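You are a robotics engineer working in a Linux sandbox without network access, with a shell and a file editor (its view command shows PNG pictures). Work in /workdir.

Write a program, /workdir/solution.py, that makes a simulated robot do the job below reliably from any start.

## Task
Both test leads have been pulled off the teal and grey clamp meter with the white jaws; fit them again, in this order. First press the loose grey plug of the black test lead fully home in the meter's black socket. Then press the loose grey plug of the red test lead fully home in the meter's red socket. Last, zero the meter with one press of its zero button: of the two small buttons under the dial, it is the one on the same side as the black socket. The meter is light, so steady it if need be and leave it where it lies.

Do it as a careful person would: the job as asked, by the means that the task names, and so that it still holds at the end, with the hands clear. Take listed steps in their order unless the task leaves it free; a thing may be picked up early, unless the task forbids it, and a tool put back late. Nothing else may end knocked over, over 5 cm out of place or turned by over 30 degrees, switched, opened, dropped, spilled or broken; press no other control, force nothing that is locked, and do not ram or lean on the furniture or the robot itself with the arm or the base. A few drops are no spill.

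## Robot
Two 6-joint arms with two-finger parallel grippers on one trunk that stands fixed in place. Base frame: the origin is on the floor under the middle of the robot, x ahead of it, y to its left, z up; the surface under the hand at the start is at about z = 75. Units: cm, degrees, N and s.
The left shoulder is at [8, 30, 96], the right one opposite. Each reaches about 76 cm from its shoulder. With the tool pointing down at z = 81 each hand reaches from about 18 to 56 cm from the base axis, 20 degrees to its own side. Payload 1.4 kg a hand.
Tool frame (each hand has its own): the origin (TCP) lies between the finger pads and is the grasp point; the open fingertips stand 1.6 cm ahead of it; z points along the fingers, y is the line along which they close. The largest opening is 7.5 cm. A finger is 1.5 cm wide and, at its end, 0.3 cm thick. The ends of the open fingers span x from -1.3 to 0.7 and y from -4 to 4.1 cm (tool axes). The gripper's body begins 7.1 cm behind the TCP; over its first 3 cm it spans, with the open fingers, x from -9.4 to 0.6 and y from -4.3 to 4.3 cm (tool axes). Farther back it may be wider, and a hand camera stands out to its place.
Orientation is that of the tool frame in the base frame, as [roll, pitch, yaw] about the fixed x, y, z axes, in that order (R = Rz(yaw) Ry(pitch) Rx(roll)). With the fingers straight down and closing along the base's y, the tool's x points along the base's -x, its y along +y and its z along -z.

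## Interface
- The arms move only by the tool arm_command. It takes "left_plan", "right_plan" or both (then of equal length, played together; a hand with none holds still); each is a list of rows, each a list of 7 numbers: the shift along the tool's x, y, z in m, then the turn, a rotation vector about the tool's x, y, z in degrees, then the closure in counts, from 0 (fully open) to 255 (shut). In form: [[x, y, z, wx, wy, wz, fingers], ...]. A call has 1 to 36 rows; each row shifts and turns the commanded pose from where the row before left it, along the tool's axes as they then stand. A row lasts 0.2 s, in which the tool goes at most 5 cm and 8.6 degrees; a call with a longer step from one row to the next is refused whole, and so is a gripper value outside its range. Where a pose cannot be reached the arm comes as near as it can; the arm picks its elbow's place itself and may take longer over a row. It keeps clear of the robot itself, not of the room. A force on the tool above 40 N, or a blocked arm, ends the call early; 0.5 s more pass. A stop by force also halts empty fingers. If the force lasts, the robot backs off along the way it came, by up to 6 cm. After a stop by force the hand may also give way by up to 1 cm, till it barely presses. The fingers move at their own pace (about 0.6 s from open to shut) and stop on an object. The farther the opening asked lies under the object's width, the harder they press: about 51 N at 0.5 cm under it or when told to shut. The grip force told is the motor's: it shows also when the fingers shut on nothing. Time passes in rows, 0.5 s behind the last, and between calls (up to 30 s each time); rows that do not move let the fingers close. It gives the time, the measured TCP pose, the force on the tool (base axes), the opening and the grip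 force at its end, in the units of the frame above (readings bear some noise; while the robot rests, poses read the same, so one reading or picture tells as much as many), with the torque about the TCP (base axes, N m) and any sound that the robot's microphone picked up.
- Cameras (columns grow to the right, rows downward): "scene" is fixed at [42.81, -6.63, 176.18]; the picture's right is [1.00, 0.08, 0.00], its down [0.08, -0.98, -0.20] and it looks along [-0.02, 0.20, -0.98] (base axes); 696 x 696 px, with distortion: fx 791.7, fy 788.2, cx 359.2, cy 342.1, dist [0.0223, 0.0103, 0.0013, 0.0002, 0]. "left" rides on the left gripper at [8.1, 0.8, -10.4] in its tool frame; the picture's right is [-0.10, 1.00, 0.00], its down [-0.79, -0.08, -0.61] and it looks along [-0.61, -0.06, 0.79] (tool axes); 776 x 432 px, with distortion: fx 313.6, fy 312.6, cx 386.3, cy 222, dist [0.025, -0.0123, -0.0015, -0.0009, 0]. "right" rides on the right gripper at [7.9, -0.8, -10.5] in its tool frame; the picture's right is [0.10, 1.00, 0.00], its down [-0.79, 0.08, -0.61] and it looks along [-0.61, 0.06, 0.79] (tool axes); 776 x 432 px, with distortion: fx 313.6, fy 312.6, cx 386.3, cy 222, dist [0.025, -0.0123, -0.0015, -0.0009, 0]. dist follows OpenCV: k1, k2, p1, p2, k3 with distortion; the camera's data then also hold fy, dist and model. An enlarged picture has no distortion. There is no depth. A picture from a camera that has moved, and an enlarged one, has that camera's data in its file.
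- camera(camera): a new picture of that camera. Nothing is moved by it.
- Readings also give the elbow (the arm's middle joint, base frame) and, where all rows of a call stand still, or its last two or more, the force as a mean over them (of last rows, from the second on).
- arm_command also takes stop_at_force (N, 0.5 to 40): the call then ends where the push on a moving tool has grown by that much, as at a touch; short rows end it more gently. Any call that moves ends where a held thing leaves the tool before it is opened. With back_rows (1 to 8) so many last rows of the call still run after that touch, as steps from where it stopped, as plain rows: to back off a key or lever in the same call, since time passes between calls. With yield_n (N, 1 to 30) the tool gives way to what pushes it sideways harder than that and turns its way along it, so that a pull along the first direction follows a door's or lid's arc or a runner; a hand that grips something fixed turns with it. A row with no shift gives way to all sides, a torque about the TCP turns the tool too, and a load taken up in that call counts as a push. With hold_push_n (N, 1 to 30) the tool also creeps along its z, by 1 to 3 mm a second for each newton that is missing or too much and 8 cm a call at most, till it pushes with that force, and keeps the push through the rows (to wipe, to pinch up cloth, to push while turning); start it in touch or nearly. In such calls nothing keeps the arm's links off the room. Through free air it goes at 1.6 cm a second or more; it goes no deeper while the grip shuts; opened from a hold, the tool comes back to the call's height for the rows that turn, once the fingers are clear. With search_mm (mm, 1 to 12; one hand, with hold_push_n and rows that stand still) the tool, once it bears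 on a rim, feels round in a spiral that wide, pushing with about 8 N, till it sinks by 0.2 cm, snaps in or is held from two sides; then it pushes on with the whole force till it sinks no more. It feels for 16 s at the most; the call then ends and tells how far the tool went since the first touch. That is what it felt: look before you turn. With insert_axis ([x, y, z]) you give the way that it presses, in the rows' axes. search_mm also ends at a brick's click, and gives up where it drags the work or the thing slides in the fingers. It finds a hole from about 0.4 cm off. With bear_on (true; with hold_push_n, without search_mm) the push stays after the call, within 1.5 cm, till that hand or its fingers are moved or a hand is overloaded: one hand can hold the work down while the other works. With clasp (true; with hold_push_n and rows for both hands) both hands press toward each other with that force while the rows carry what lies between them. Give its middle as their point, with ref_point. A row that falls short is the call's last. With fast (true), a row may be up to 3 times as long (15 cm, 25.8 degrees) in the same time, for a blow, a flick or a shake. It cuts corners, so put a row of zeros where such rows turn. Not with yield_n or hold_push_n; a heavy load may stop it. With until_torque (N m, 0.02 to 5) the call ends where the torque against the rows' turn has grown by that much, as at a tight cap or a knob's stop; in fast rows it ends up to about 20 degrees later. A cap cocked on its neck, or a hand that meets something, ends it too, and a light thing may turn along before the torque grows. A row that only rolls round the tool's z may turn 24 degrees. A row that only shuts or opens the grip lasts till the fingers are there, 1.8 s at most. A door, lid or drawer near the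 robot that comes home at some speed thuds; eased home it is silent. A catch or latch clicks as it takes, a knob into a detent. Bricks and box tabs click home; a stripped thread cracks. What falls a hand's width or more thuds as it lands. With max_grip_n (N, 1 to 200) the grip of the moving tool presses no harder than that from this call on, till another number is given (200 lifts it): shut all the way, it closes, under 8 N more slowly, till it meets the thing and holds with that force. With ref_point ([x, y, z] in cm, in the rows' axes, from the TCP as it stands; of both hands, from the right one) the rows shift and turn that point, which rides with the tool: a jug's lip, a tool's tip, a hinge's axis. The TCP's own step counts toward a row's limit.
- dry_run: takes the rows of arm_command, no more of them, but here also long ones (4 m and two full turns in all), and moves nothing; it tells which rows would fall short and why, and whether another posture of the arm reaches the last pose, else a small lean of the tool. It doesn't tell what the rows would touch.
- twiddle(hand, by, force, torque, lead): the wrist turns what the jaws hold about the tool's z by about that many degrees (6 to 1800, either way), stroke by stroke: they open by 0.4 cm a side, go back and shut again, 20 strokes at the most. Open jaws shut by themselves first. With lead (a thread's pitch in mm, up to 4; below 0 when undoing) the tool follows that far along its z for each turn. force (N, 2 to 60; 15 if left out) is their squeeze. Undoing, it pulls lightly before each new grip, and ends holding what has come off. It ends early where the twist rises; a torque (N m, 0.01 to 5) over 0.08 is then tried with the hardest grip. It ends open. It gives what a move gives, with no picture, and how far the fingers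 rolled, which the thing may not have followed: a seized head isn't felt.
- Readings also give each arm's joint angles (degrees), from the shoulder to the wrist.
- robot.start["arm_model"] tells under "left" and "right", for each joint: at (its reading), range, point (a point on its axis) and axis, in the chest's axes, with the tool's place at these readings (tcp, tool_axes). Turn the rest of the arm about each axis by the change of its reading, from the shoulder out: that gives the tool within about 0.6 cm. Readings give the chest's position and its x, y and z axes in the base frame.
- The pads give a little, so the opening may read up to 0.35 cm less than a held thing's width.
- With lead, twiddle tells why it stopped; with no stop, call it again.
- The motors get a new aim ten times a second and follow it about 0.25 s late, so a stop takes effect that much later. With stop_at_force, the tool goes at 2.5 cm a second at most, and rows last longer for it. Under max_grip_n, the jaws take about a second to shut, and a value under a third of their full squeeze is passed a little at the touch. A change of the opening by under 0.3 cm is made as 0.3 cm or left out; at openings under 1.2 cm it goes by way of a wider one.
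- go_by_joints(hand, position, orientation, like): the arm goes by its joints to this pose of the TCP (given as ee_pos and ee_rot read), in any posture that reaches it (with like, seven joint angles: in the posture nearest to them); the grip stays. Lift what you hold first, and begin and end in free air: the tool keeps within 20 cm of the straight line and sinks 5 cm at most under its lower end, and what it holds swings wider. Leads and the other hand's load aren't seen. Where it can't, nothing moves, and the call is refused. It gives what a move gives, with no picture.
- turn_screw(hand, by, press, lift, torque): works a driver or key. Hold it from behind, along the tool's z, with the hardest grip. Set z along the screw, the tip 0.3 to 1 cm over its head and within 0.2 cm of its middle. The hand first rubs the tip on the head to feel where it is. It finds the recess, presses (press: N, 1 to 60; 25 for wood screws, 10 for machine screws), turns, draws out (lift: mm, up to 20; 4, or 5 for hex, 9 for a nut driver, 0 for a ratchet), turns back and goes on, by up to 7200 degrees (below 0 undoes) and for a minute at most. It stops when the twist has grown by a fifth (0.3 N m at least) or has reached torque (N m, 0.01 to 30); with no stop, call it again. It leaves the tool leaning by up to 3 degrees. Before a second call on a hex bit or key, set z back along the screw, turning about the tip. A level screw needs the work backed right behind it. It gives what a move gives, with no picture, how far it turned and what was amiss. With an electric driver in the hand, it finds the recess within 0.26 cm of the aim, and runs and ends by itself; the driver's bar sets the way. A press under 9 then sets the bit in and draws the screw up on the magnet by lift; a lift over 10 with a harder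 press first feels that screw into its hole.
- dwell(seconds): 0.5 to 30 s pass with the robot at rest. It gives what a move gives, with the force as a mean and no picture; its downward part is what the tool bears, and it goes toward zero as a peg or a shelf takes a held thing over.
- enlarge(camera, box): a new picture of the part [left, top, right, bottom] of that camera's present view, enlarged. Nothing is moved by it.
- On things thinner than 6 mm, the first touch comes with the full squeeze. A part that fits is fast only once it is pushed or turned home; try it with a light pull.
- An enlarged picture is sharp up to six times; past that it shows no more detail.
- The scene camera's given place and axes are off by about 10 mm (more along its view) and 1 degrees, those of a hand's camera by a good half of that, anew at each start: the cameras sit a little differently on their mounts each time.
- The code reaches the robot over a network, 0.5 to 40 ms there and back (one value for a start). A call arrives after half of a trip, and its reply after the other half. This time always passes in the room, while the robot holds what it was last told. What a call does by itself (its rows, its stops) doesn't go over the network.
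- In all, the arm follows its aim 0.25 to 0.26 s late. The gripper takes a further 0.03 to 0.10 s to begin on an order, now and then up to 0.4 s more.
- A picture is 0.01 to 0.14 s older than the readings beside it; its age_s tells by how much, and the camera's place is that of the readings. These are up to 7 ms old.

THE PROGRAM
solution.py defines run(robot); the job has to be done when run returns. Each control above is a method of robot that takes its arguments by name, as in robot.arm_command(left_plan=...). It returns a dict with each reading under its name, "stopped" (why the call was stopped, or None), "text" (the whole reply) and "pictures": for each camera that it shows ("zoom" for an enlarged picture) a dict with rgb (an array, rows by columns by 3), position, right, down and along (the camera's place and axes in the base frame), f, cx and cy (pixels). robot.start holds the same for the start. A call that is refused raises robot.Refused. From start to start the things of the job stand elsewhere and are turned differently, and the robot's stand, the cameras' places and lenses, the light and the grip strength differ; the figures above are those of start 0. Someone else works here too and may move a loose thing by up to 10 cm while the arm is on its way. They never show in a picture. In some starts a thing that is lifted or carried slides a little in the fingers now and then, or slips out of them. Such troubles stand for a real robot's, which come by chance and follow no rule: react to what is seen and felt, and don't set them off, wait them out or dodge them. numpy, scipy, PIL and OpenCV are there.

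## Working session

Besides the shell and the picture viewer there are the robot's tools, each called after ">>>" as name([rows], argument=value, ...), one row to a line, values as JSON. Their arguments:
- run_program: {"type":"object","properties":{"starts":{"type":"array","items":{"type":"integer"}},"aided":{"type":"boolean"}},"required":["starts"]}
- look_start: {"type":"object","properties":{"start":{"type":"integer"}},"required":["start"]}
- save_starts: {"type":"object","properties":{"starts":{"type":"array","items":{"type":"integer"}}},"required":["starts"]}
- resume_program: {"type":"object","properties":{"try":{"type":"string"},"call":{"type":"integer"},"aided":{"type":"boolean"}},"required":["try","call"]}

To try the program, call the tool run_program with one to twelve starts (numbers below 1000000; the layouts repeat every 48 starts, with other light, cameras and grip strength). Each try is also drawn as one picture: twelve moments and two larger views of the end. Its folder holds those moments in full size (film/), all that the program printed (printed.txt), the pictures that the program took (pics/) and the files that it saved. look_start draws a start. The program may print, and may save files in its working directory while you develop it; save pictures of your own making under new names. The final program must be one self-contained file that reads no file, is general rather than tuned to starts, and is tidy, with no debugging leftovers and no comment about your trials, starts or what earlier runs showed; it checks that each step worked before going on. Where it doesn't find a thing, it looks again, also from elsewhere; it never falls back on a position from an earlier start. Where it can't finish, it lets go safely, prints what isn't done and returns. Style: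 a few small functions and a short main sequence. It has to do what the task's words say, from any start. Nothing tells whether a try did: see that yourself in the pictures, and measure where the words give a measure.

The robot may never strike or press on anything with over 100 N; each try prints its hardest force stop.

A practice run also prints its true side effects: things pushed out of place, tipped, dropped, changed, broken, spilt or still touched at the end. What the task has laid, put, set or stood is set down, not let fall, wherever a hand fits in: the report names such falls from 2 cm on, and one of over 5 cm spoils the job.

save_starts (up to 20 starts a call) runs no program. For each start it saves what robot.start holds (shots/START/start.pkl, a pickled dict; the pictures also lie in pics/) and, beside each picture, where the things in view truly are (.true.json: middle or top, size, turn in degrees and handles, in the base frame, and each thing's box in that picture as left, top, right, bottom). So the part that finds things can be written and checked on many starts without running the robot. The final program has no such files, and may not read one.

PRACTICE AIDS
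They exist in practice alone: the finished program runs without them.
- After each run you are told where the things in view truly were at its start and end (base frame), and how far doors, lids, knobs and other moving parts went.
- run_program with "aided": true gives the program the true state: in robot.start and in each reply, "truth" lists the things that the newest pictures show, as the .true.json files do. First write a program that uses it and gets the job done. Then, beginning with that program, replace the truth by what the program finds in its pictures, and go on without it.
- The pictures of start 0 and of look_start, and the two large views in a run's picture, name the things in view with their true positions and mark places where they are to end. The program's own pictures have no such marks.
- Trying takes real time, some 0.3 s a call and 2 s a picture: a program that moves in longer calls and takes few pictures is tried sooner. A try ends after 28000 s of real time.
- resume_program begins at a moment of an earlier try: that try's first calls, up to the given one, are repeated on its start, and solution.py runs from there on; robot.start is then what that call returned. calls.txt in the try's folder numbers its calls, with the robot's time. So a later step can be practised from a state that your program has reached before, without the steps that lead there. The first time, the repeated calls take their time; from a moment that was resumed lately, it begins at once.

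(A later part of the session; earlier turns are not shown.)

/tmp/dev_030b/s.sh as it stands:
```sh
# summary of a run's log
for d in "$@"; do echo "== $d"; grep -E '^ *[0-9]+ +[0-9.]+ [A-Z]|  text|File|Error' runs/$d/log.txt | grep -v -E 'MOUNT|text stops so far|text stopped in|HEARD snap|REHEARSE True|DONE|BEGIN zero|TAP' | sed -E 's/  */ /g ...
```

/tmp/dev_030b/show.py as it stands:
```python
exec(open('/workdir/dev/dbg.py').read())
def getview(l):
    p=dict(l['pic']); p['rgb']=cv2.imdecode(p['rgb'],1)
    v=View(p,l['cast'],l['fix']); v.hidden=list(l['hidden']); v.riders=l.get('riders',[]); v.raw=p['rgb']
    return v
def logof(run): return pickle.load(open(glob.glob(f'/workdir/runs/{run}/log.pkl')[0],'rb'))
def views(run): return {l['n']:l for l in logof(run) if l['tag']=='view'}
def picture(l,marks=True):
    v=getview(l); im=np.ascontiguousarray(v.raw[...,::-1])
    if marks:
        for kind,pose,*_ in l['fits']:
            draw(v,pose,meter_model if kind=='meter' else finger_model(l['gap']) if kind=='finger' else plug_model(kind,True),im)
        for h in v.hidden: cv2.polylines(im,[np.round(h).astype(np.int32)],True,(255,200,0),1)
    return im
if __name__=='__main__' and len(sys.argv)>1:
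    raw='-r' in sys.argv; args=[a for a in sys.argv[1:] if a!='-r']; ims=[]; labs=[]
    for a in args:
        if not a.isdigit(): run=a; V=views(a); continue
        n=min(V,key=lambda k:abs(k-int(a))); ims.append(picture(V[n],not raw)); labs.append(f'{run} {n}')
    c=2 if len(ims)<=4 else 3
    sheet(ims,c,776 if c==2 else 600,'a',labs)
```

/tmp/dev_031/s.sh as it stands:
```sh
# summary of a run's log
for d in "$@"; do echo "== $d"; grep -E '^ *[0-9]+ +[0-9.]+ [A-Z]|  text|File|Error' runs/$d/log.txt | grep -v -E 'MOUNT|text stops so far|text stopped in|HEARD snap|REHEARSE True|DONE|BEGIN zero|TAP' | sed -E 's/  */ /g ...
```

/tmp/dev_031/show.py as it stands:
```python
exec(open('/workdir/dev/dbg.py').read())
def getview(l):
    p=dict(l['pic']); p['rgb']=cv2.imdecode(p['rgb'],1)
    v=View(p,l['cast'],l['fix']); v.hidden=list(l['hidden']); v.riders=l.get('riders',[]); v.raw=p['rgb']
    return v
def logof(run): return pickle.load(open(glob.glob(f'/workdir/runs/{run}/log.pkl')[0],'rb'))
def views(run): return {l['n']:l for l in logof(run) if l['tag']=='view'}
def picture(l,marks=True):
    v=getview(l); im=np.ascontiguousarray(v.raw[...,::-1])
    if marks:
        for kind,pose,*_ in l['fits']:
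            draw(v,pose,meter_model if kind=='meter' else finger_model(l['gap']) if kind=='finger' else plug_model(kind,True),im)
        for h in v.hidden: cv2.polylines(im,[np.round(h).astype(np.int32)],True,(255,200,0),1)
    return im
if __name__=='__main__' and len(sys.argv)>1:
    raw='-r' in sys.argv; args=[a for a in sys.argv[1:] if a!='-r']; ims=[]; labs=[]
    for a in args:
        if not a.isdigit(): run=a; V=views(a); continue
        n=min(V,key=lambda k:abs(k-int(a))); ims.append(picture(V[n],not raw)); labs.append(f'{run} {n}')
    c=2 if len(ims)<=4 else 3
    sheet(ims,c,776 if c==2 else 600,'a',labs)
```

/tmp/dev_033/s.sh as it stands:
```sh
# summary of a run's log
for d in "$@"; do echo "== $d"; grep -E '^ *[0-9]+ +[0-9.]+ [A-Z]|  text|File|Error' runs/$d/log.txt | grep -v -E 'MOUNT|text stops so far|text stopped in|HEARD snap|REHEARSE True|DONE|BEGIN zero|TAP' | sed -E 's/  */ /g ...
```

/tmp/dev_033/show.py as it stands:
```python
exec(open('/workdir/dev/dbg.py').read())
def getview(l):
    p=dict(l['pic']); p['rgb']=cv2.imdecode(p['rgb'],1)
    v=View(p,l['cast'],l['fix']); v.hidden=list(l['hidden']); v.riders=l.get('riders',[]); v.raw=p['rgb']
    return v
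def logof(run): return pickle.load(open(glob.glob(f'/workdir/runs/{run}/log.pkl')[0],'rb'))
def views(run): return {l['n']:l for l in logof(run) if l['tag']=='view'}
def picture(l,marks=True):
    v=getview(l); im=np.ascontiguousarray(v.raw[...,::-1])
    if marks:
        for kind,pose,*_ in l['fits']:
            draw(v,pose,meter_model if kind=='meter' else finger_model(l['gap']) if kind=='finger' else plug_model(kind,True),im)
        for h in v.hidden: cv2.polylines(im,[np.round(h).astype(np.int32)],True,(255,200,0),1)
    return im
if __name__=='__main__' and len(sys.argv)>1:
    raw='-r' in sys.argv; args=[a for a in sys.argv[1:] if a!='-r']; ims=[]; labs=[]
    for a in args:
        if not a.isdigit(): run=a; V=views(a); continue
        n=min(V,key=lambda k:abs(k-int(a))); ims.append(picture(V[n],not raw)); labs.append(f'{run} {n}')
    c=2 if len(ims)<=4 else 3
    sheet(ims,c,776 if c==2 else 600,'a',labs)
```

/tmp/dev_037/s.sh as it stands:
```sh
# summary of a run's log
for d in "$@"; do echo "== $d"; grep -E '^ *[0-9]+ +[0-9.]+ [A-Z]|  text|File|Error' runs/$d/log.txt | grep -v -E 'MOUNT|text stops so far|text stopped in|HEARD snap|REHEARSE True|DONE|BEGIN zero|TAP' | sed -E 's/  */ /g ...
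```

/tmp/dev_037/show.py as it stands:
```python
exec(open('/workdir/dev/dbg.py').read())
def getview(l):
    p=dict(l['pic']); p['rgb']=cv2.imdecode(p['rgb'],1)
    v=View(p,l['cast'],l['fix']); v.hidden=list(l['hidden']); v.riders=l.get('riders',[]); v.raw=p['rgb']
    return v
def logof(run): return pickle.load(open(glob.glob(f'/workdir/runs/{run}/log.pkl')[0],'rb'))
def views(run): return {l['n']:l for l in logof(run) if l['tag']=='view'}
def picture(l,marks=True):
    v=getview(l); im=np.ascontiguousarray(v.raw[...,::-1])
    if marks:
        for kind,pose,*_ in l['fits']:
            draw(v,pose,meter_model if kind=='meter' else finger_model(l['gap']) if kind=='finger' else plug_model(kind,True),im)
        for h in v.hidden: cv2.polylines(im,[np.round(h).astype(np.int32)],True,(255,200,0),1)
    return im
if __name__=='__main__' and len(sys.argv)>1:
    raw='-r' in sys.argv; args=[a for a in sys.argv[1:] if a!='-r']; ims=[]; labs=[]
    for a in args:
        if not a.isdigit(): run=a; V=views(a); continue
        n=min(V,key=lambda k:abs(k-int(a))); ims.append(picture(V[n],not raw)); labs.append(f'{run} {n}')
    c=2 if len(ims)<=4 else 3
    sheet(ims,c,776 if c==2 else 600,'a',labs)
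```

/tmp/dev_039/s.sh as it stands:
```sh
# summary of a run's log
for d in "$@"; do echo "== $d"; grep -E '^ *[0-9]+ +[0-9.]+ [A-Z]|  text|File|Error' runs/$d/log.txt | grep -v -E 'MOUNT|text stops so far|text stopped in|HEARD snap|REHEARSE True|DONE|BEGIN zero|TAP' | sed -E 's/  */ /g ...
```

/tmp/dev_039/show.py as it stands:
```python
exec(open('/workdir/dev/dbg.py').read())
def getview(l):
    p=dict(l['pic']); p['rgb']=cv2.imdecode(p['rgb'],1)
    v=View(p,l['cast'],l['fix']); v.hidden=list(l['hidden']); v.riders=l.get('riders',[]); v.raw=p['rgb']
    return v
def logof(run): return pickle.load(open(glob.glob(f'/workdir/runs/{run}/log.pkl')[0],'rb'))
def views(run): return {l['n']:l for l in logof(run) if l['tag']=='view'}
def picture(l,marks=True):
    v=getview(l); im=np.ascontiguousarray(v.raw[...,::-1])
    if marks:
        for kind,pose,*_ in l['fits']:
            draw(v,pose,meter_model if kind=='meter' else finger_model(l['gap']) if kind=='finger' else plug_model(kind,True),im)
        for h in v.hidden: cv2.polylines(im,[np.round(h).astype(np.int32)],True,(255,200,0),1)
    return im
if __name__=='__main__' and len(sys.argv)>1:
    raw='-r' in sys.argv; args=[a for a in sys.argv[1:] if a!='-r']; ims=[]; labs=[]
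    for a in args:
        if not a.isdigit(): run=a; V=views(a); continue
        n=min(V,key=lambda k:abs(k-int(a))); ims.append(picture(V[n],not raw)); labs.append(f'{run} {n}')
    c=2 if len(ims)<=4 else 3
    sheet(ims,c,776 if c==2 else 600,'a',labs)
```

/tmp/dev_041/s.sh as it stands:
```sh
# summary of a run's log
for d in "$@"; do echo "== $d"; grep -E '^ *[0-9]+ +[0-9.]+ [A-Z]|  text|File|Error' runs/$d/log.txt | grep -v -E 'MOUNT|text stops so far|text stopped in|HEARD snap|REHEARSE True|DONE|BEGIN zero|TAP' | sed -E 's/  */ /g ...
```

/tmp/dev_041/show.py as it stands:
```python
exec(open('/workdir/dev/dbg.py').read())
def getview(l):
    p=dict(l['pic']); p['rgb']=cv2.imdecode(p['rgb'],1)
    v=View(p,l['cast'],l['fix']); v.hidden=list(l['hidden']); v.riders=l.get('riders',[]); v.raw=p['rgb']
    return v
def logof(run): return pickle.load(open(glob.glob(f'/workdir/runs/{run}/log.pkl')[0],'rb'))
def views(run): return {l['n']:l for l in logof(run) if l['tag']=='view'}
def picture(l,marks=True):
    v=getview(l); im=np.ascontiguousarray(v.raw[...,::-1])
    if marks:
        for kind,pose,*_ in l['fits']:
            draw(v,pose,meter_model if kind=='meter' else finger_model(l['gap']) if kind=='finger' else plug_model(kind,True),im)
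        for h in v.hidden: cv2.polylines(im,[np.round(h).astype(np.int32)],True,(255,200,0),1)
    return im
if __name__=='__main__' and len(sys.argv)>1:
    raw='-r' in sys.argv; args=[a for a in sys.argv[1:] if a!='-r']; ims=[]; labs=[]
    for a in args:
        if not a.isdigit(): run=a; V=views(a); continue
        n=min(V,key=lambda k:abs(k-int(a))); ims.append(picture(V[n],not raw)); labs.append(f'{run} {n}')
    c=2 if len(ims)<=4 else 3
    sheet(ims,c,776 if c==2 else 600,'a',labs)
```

```bash
cd /workdir; for d in runs/043*; do s=${d##*start}; printf "%s L%-2d t=%s clicks=%s again=%s thud=%s %s\n" $(basename $d) $((s%48)) "$(tail -1 $d/calls.txt | awk '{print $2}')" "$(grep HEARD $d/log.txt | grep -o click | wc -l)" "$(grep -c 'this step again' $d/log.txt)" "$(grep HEARD $d/log.txt | grep -c thud)" "$(grep -E -o 'LATE|Not done.*' $d/log.txt | head -1)"; done; W=250 N=50 sh dev/s.sh 043_start324 043_start330 043_start333 043_start326 | grep -v -E 'REHEARSE|SURVEY'; ls -l --time-style=+%T runs/043*/log.txt
```

```text
043_start324 L36 t=978.6 clicks=0 again=3 thud=1 LATE
043_start325 L37 t=207.0 clicks=1 again=0 thud=0 
043_start326 L38 t=680.3 clicks=1 again=3 thud=0 
043_start327 L39 t=262.0 clicks=1 again=0 thud=0 
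043_start328 L40 t=450.4 clicks=1 again=2 thud=0 
043_start329 L41 t=366.8 clicks=1 again=1 thud=0 
043_start330 L42 t=901.4 clicks=0 again=4 thud=0 LATE
043_start331 L43 t=207.3 clicks=1 again=0 thud=0 
043_start332 L44 t=244.8 clicks=1 again=0 thud=0 
043_start333 L45 t=385.6 clicks=2 again=1 thud=0 
043_start334 L46 t=219.9 clicks=1 again=0 thud=0 
043_start335 L47 t=296.1 clicks=1 again=1 thud=0 
== 043_start324

22 PLUG black [41.95 -4.27 75.18] h-4 ease -130 
24 GRASP left seat [41.72 -5.55 75.92] h-4 cost 13.0 flip 0 h-8 t30 r17 right 10 | 33 TAKEN 0.97 | 40 CARRY yaw 174 sl0 h-96 t44 r-1 | 73 PRESS 17 | 79 INSERT True
93 PLUG red [32.93 -8.26 75.05] h145 ease 82 
95 GRASP right seat [ 33.28 -11.3 75.23] h147 cost 14.5 flip 1 h-34 t34 r-3 right 10 | 101 TAKEN 1.0 | 108 CARRY yaw 180 sl4 h93 t29 r1
109 text right hand out of reach, approached as far as the arm can: row 3 (row 3: the arm can't take that pose from this posture; short by 0.9 cm and 2.0 degrees)
109 PRINT Lifting the plug again: a pose is out of reach. | 110 INSERT False | 114 CARRY yaw 174 sl4 h89 t27 r5 | 180 PRESS 17
183 PRINT Lifting the plug again: it does not snap home. | 184 INSERT False
184 PRINT AGAIN: the plug is not in yet. | 184 BEGIN lay_down | 198 HEARD thud, thud
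300 PRINT AGAIN: the red plug is not to be seen.
401 PRINT AGAIN: the red plug is not to be seen.
401 LATE
== 043_start330

22 PLUG black [35.13 5.52 75.04] h139 ease 69 
24 GRASP right seat [36.23 7.13 75.29] h138 cost 1.1 flip 1 h-42 t22 r7 right 0 | 31 TAKEN 0.99 | 38 CARRY yaw 120 sl0 h32 t18 r-1 | 51 PRESS 17 | 56 INSERT True
70 PLUG red [ 31.99 -11.99 75.5 ] h119 ease 57 
72 GRASP right hand over [ 32.91 -10.7 75.79] h117 cost 39.1 flip 0 h117 t6 r0 right 0 | 80 TAKEN 0.56 | 83 BEGIN hand_over | 97 TAKEN 0.97
99 text right hand out of reach, approached as far as the arm can: row 3 (row 3: the arm would meet the robot's body; short by 0.7 cm and 0.0 degrees)
100 text right hand out of reach, approached as far as the arm can: row 1 (row 1: the arm would meet the robot's body; short by 1.2 cm and 0.0 degrees)
101 text right hand out of reach, approached as far as the arm can: row 1 (row 1: the arm would meet the robot's body; short by 1.3 cm and 0.0 degrees) | 107 CARRY yaw -174 sl0 h-77 t46 r1
111 text left hand out of reach, approached as far as the arm can: row 8 (row 8: the arm can't take that pose from this posture; short by 1.6 cm and 1.0 degrees)
111 PRINT Lifting the plug again: a pose is out of reach. | 112 INSERT False
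113 PRINT AGAIN: the socket is out of reach with this grasp. | 114 BEGIN lay_down
136 PLUG red [34.81 -6.48 75.09] h176 ease 2  CROSSED
138 GRASP right seat [35.55 -4.71 75.15] h176 cost 23.8 flip 1 h-4 t32 r4 right 0 | 146 TAKEN 1.0 | 153 CARRY yaw 168 sl0 h85 t33 r1 | 198 PRESS 17
201 PRINT Lifting the plug again: it does not snap home. | 202 INSERT False | 206 CARRY yaw 168 sl0 h76 t30 r4 | 222 PRESS 17 | 238 PRESS 17
254 PRINT Lifting the plug again: it does not snap home. | 255 INSERT False
255 PRINT AGAIN: the plug is not in yet. | 255 BEGIN lay_down
279 PLUG red [32.11 -8.3 75.19] h147 ease 29 
286 PRINT AGAIN: the plug is not where it was.
299 PLUG red [32.11 -8.3 75.19] h147 ease 29 
308 GRASP right seat [32.48 -6.57 75.32] h146 cost 49.3 flip 1 h-35 t20 r2 right 10 | 316 TAKEN 0.99 | 323 CARRY yaw 174 sl4 h82 t30 r3
337 PRINT Lifting the plug again: the meter is not where it was. | 338 INSERT False | 342 CARRY yaw 180 sl4 h86 t30 r3
352 PRINT Lifting the plug again: the plug has turned in the fingers. | 353 INSERT False
353 PRINT AGAIN: the plug is not in yet. | 354 BEGIN lay_down
378 PLUG red [34.83 -5.25 75.45] h-179 ease 41  CROSSED
380 GRASP left hand over [36.29 -4.35 77.08] h-177 cost 48.5 flip 1 h3 t13 r-0 right 0 | 388 TAKEN 0.56 | 391 BEGIN hand_over
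391 LATE
== 043_start333

22 PLUG black [34.33 -9.44 75.01] h10 free 15 ease -125 lacks 0 
27 GRASP right lay down [33.92 -8.7 74.88] h11 cost 49.2 flip 0 h11 t8 r-1 right 0 | 34 TAKEN 0.98
37 PRINT AGAIN: the plug has to be put down and taken anew. | 38 BEGIN lay_down
60 PLUG black [41.32 1.57 75.51] h-63 free 15 ease -81 lacks -1 
62 GRASP left hand over [40.8 1.11 75.76] h-64 cost 32.9 flip 0 h-62 t3 r10 right 0 | 68 TAKEN 0.56 | 71 BEGIN hand_over | 83 TAKEN 0.99 | 91 CARRY yaw -24 sl0 h69 t27 r-1 | 104 PRESS 17 | 123 PRESS 17 | 128 INSERT True
142 PLUG red [ 48.45 -18.19 75.02] h-87 ease -47 
144 GRASP right seat [ 48.12 -17.55 74.71] h-87 cost 13.1 flip 1 h93 t29 r3 right 0 | 151 TAKEN 0.99 | 158 CARRY yaw 168 sl4 h73 t26 r-1 | 171 PRESS 17 | 176 INSERT True
== 043_start326

22 PLUG black [35.67 10.01 75.06] h-103 ease -64 
24 GRASP right seat [36.47 11.07 75.4 ] h-104 cost 1.8 flip 1 h76 t23 r-3 right 0 | 32 TAKEN 0.99 | 39 CARRY yaw 84 sl0 h90 t14 r-1 | 49 PRESS 17 | 54 INSERT True
80 PLUG red [ 27.07 -15.95 75.48] h123 ease 73  CROSSED
82 GRASP right lay down [ 28.04 -14. 75.97] h168 cost 59.2 flip 1 h-52 t-5 r-0 right 0 | 88 TAKEN 0.99
91 PRINT AGAIN: the plug has to be put down and taken anew. | 91 BEGIN lay_down
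120 PLUG red [ 33.63 -18.25 75.46] h132 ease 71 
125 GRASP left hand over [ 34.32 -18.19 77.16] h125 cost 23.2 flip 1 h-55 t40 r-0 right 0 | 133 TAKEN 0.55
134 STOPPED stopped in row 3 (left hand): the held thing left the tool; the commanded pose is now the measured one
134 PRINT AGAIN: the left arm has stopped in row 3 (left hand): the held thing left the tool; the commanded pose is now the measured one.
157 PLUG red [ 31.53 -18.04 75.39] h122 ease 76  CROSSED
161 GRASP right hand over [ 32.55 -16.67 75.71] h114 cost 26.5 flip 0 h114 t-5 r-0 right 0 | 167 TAKEN 0.55 | 170 BEGIN hand_over | 184 TAKEN 0.99 | 192 CARRY yaw -90 sl0 h-78 t29 r1
204 PRINT Lifting the plug again: the meter is not where it was. | 205 INSERT False | 209 CARRY yaw -84 sl0 h-76 t29 r2
225 PRINT Lifting the plug again: the meter is not where it was. | 226 INSERT False
226 PRINT AGAIN: the plug is not in yet. | 227 BEGIN lay_down
248 PLUG red [ 38.54 -18.24 75.09] h124 free 28 ease 73 lacks 0 
250 GRASP right seat [ 39.42 -16.3 75.35] h123 cost 13.8 flip 1 h-57 t7 r-0 right 10 | 256 TAKEN 0.97 | 263 CARRY yaw 132 sl0 h136 t3 r-0 | 279 PRESS 17 | 284 INSERT True
-rw-r--r-- 1 agent agent 43935 20:03:07 runs/043_start324/log.txt
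-rw-r--r-- 1 agent agent 16660 19:13:01 runs/043_start325/log.txt
-rw-r--r-- 1 agent agent 38578 19:34:38 runs/043_start326/log.txt
-rw-r--r-- 1 agent agent 18365 19:16:14 runs/043_start327/log.txt
-rw-r--r-- 1 agent agent 25393 19:23:25 runs/043_start328/log.txt
-rw-r--r-- 1 agent agent 25273 19:20:32 runs/043_start329/log.txt
-rw-r--r-- 1 agent agent 55955 19:50:52 runs/043_start330/log.txt
-rw-r--r-- 1 agent agent 16829 19:11:43 runs/043_start331/log.txt
-rw-r--r-- 1 agent agent 18136 19:15:05 runs/043_start332/log.txt
-rw-r--r-- 1 agent agent 24363 19:21:08 runs/043_start333/log.txt
-rw-r--r-- 1 agent agent 17707 19:14:01 runs/043_start334/log.txt
-rw-r--r-- 1 agent agent 19946 19:16:05 runs/043_start335/log.txt
```

```bash
cd /workdir; awk '$1>=107 && $1<=199' runs/043_start324/log.txt | grep -v -E 'fit right (meter|red)' | cut -c1-150 | head -130
```

```text
108 162.8 CARRY yaw 180 sl4 h93 t29 r1
108 162.8  settle [-0.21  3.36 -5.89] 5.3
109 167.6   text right hand out of reach, approached as far as the arm can: row 3 (row 3: the arm can't take that pose from this posture; short by 0.9
109 167.6 PRINT Lifting the plug again: a pose is out of reach.
110 169.2   move r 5 [49.27 -7.35 92.1 ] h95 t32 r4 lag [-0.67 -0.26 -0.41] F [-13.   -3.6  -4. ] gap 0.97 lee4
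110 169.2 INSERT False
112 170.6   move r 4 [50.79 -7.41 86.73] h89 t27 r5 lag [-0.19 -0.39 -0.68] F [-5.1 -2.5 -0.7] gap 0.97 lee8
114 170.6 CARRY yaw 174 sl4 h89 t27 r5
114 170.6  settle [ 1.95  1.4  -5.35] 2.7
115 177.5   move r 11 [53.16 -6.14 81.45] h88 t30 r4 lag [-0.67 -0.44 -0.81] F [-3.6 -1.2  0.7] gap 0.97 lee6
117 177.5   base [-0.5   0.25  1.95]
117 177.5  nudge [ 0.25  0.42 -0.05]
118 179.5   move r 2 [53.2  -5.89 81.31] h88 t30 r4 lag [-0.47 -0.28 -0.71] F [-5.8 -3.3  0. ] gap 0.97 lee6
120 179.5   base [-0.31  0.23  1.81]
120 179.5  nudge [ 0.15  0.18 -0.95]
121 182.3   move r 3 [53.56 -5.62 80.36] h88 t30 r4 lag [-0.68 -0.37 -0.73] F [-1.5 -0.7  0.6] gap 0.97 lee6
124 182.3   base [-0.07 -0.11  0.94]
124 182.3  nudge [-0.21 -0.08 -1.18]
125 188.0   move r 6 [53.56 -5.56 79.73] h88 t30 r3 lag [-0.91 -0.51 -1.3 ] F [-0.4 -1.2  2. ] gap 0.97 lee8
127 188.0   base [ 0.09 -0.27  0.24]
128 191.2   move r 4 [53.39 -5.66 79.86] h88 t30 r4 lag [-0.74 -0.41  0.57] F [ 2.4  0.7 -1.9] gap 0.97 lee6
128 191.2  settle [0.01 0.1  1.65] 1.4
129 193.7   move r 10 [53.3  -5.49 82.96] h89 t30 r2 lag [-0.62 -0.45 -0.87] F [-2.1 -1.4 -0.5] gap 0.97 lee6
131 193.7   base [0.08 0.05 3.5 ]
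131 193.7  nudge [-0.07 -0.17 -1.49]
132 195.7   move r 5 [53.28 -5.52 81.89] h89 t30 r2 lag [-0.7  -0.58 -1.32] F [-0.4 -0.5  2.2] gap 0.97 lee8
134 195.7   base [ 0.08 -0.07  2.57]
134 195.7  nudge [-0.11 -0.12 -0.55]
135 197.9   move r 3 [53.25 -5.65 81.41] h89 t29 r2 lag [-0.78 -0.57 -1.4 ] F [-2.1 -1.3  2.1] gap 0.97 lee8
137 197.9   base [0.11 0.   2.  ]
137 197.9  nudge [-0.08 -0.18 -1.13]
138 200.9   move r 4 [53.13 -5.82 80.03] h89 t29 r2 lag [-0.76 -0.57 -1.17] F [-8.3 -2.4  0. ] gap 0.97 lee10
141 200.9   base [-0.26  0.05  0.73]
141 200.9  nudge [ 0.05  0.25 -0.02]
142 206.7   move r 2 [53.02 -5.75 79.79] h88 t29 r2 lag [-0.6  -0.39 -0.95] F [5.4 0.2 3. ] gap 0.97 lee10
144 206.7   base [-0.12 -0.02  0.31]
144 206.7  settle [0.05 0.21 1.68] 0.9
145 211.4   move r 10 [53.22 -5.37 81.51] h89 t30 r1 lag [-0.72 -0.55 -1.  ] F [-6.9 -2.5  1. ] gap 0.97 lee9
147 211.4   base [ 0.43 -0.13  2.12]
147 211.4  nudge [-0.22 -0.51 -1.22]
148 213.1   move r 4 [52.97 -5.82 80.44] h88 t28 r1 lag [-0.7  -0.58 -1.16] F [-0.5 -0.7  1.4] gap 0.97 lee10
151 213.1   base [-0.27  0.    1.2 ]
151 213.1  nudge [-0.03  0.24 -0.37]
152 219.3   move r 2 [52.96 -5.71 80.01] h89 t28 r1 lag [-0.72 -0.44 -1.11] F [-1.3 -1.1  1.4] gap 0.97 lee10
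155 219.3   base [-0.1  -0.01  0.74]
155 219.3  nudge [-0.07  0.03 -1.05]
156 225.9   move r 5 [53.16 -5.54 79.34] h89 t29 r1 lag [-1.   -0.59 -1.5 ] F [ 0.4 -0.1  3. ] gap 0.97 lee11
158 225.9   base [ 0.11 -0.2  -0.04]
159 228.4   move r 4 [52.8  -5.69 79.39] h89 t28 r2 lag [-0.64 -0.44  0.45] F [-1.4 -0.4 -2.2] gap 0.97 lee10
159 228.4  settle [0.29 0.26 1.95] 1.4
160 230.9   move r 10 [53.09 -5.49 82.76] h89 t30 r1 lag [-0.62 -0.38 -0.98] F [-1.4 -0.9  1.3] gap 0.97 lee9
162 230.9   base [ 0.31 -0.05  3.4 ]
162 230.9  nudge [-0.17 -0.29 -1.42]
163 232.8   move r 4 [53.03 -5.67 81.41] h88 t29 r1 lag [-0.76 -0.49 -1.07] F [ 0.8 -1.   1.1] gap 0.97 lee11
165 232.8   base [ 0.16 -0.09  2.07]
165 232.8  nudge [-0.19 -0.13 -1.25]
166 235.6   move r 4 [52.85 -5.75 80.15] h88 t29 r1 lag [-0.79 -0.54 -1.09] F [-5.9 -2.   1.8] gap 0.97 lee12
169 235.6   base [-0.05  0.07  0.89]
169 235.6  nudge [ 0.07  0.14 -0.11]
170 242.2   move r 2 [52.83 -5.74 80.  ] h88 t29 r1 lag [-0.71 -0.42 -1.04] F [-1.8 -1.5  1.5] gap 0.97 lee12
173 242.2   base [-0.17  0.1   0.82]
173 242.2  nudge [ 0.1   0.27 -0.05]
174 247.7   move r 2 [52.99 -5.54 79.82] h88 t29 r1 lag [-0.77 -0.35 -0.91] F [-1.2 -1.4  0.9] gap 0.97 lee12
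176 247.7   base [ 0.13 -0.06  0.59]
176 247.7  nudge [-0.12 -0.08 -0.93]
177 250.5   move r 5 [52.93 -5.46 79.29] h88 t29 r0 lag [-0.84 -0.51 -1.32] F [3.3 0.4 2.3] gap 0.97 lee14
179 250.5   base [ 0.23 -0.09 -0.02]
180 259.3   move r 33 [53.1  -5.36 79.29] h88 t29 r0 lag [-0.17 -0.1   0.  ] F [ 1.4 -0.2 -0.4] gap 0.97 lee13
180 259.3 PRESS 17
182 259.3   base [ 0.31 -0.18 -0.01]
183 261.6   move r 4 [53.05 -5.36 80.52] h88 t29 r0 lag [-0.12 -0.1   0.77] F [-1.1  0.2 -2.9] gap 0.97 lee11
183 261.6 PRINT Lifting the plug again: it does not snap home.
184 263.2   move r 5 [51.37 -5.19 86.85] h88 t30 r-1 lag [-0.54 -0.27  0.44] F [-0.6 -1.3 -0.9] gap 0.97 lee13
184 263.2 INSERT False
184 263.2 PRINT Starting this step again: the plug is not in yet.
184 263.2 BEGIN lay_down
185 264.5   move r 1 [51.11 -5.32 86.87] h88 t30 r0 lag [-0.28 -0.14  0.92] F [ 0.8 -0.5 -2.2] gap 0.97 lee12
186 266.5   move r 7 [ 42.15 -12.89  85.36] h89 t26 r-0 lag [-0.34 -0.52  0.25] F [ 5.3  2.5 -0.4] gap 0.97 lee41
186 266.5  settle [-0.35 -0.55 -6.75] 1.2
187 269.0   move r 10 [ 42.12 -13.61  79.31] h89 t25 r-1 lag [-0.7  -0.45 -0.44] F [-1.1 -0.3  1.4] gap 0.97 lee47
187 269.0  nudge [-0.  -0.  -0.6]
188 270.1   move r 3 [ 42.22 -13.57  78.79] h89 t25 r-1 lag [-0.8  -0.49 -0.53] F [ 0.1 -1.1  1.6] gap 0.97 lee47
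188 270.1  nudge [-0.  -0.  -0.6]
189 271.3   move r 3 [ 42.18 -13.54  78.14] h89 t25 r-1 lag [-0.76 -0.52 -0.49] F [-0.4 -0.3  1.1] gap 0.97 lee47
189 271.3  nudge [-0.  -0.  -0.6]
190 272.4   move r 3 [ 42.21 -13.49  77.64] h89 t25 r-1 lag [-0.79 -0.57 -0.6 ] F [-0.3 -0.3  2.2] gap 0.97 lee47
190 272.4  nudge [-0.  -0.  -0.6]
191 273.5   move r 3 [ 42.32 -13.47  77.  ] h89 t25 r-1 lag [-0.9  -0.59 -0.57] F [ 0.  -0.4  2. ] gap 0.97 lee47
191 273.5  nudge [-0.  -0.  -0.6]
192 274.6   move r 3 [ 42.38 -13.45  76.39] h89 t25 r-1 lag [-0.96 -0.61 -0.57] F [-0.9 -0.9  2.5] gap 0.97 lee47
192 274.6  nudge [-0.  -0.  -0.6]
193 275.8   move r 3 [ 42.43 -13.39  76.14] h89 t25 r-2 lag [-1.01 -0.67 -0.92] F [-2.2 -0.8  4.8] gap 0.97 lee47
193 275.8  nudge [-0.  -0.  -0.6]
194 276.9   move r 3 [ 42.45 -13.36  76.14] h89 t25 r-2 lag [-1.03 -0.7  -1.53] F [-1.4 -1.3  9.5] gap 0.97 lee47
194 276.9 DONE lay_down
195 278.0   move r 3 [ 42.39 -13.37  76.02] h88 t25 r-2 lag [-0.97 -0.69 -1.41] F [-2.8 -1.9  8. ] gap 1.7 lee47
196 279.5   move r 5 [ 41.55 -13.65  78.9 ] h88 t25 r0 lag [-0.13 -0.41  0.71] F [-0.8 -0.8 -2.8] gap 1.7 lee47
197 280.7   move r 3 [ 41.46 -13.68  82.08] h88 t25 r0 lag [-0.04 -0.38  0.65] F [-2.1 -1.7 -1.6] gap 1.7 lee46
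198 282.2 HEARD thud, thud
198 282.2   move r 3 [ 41.53 -13.67  82.23] h88 t25 r0 lag [-0.11 -0.39  0.5 ] F [ 0.  -0.7 -2.3] gap 7.45 lee46
199 286.5   move r 18 [ 25.69 -44.71  93.27] h-34 t16 r2 lag [-0.69 -0.29  0.73] F [ 5.2 -2.8  1.7] gap 7.45 lee15
```

```bash
cd /workdir; python3 dev/show.py 043_start324 -r 92 108 113 130 150 179 182 184 200
```

```text
(no output)
```

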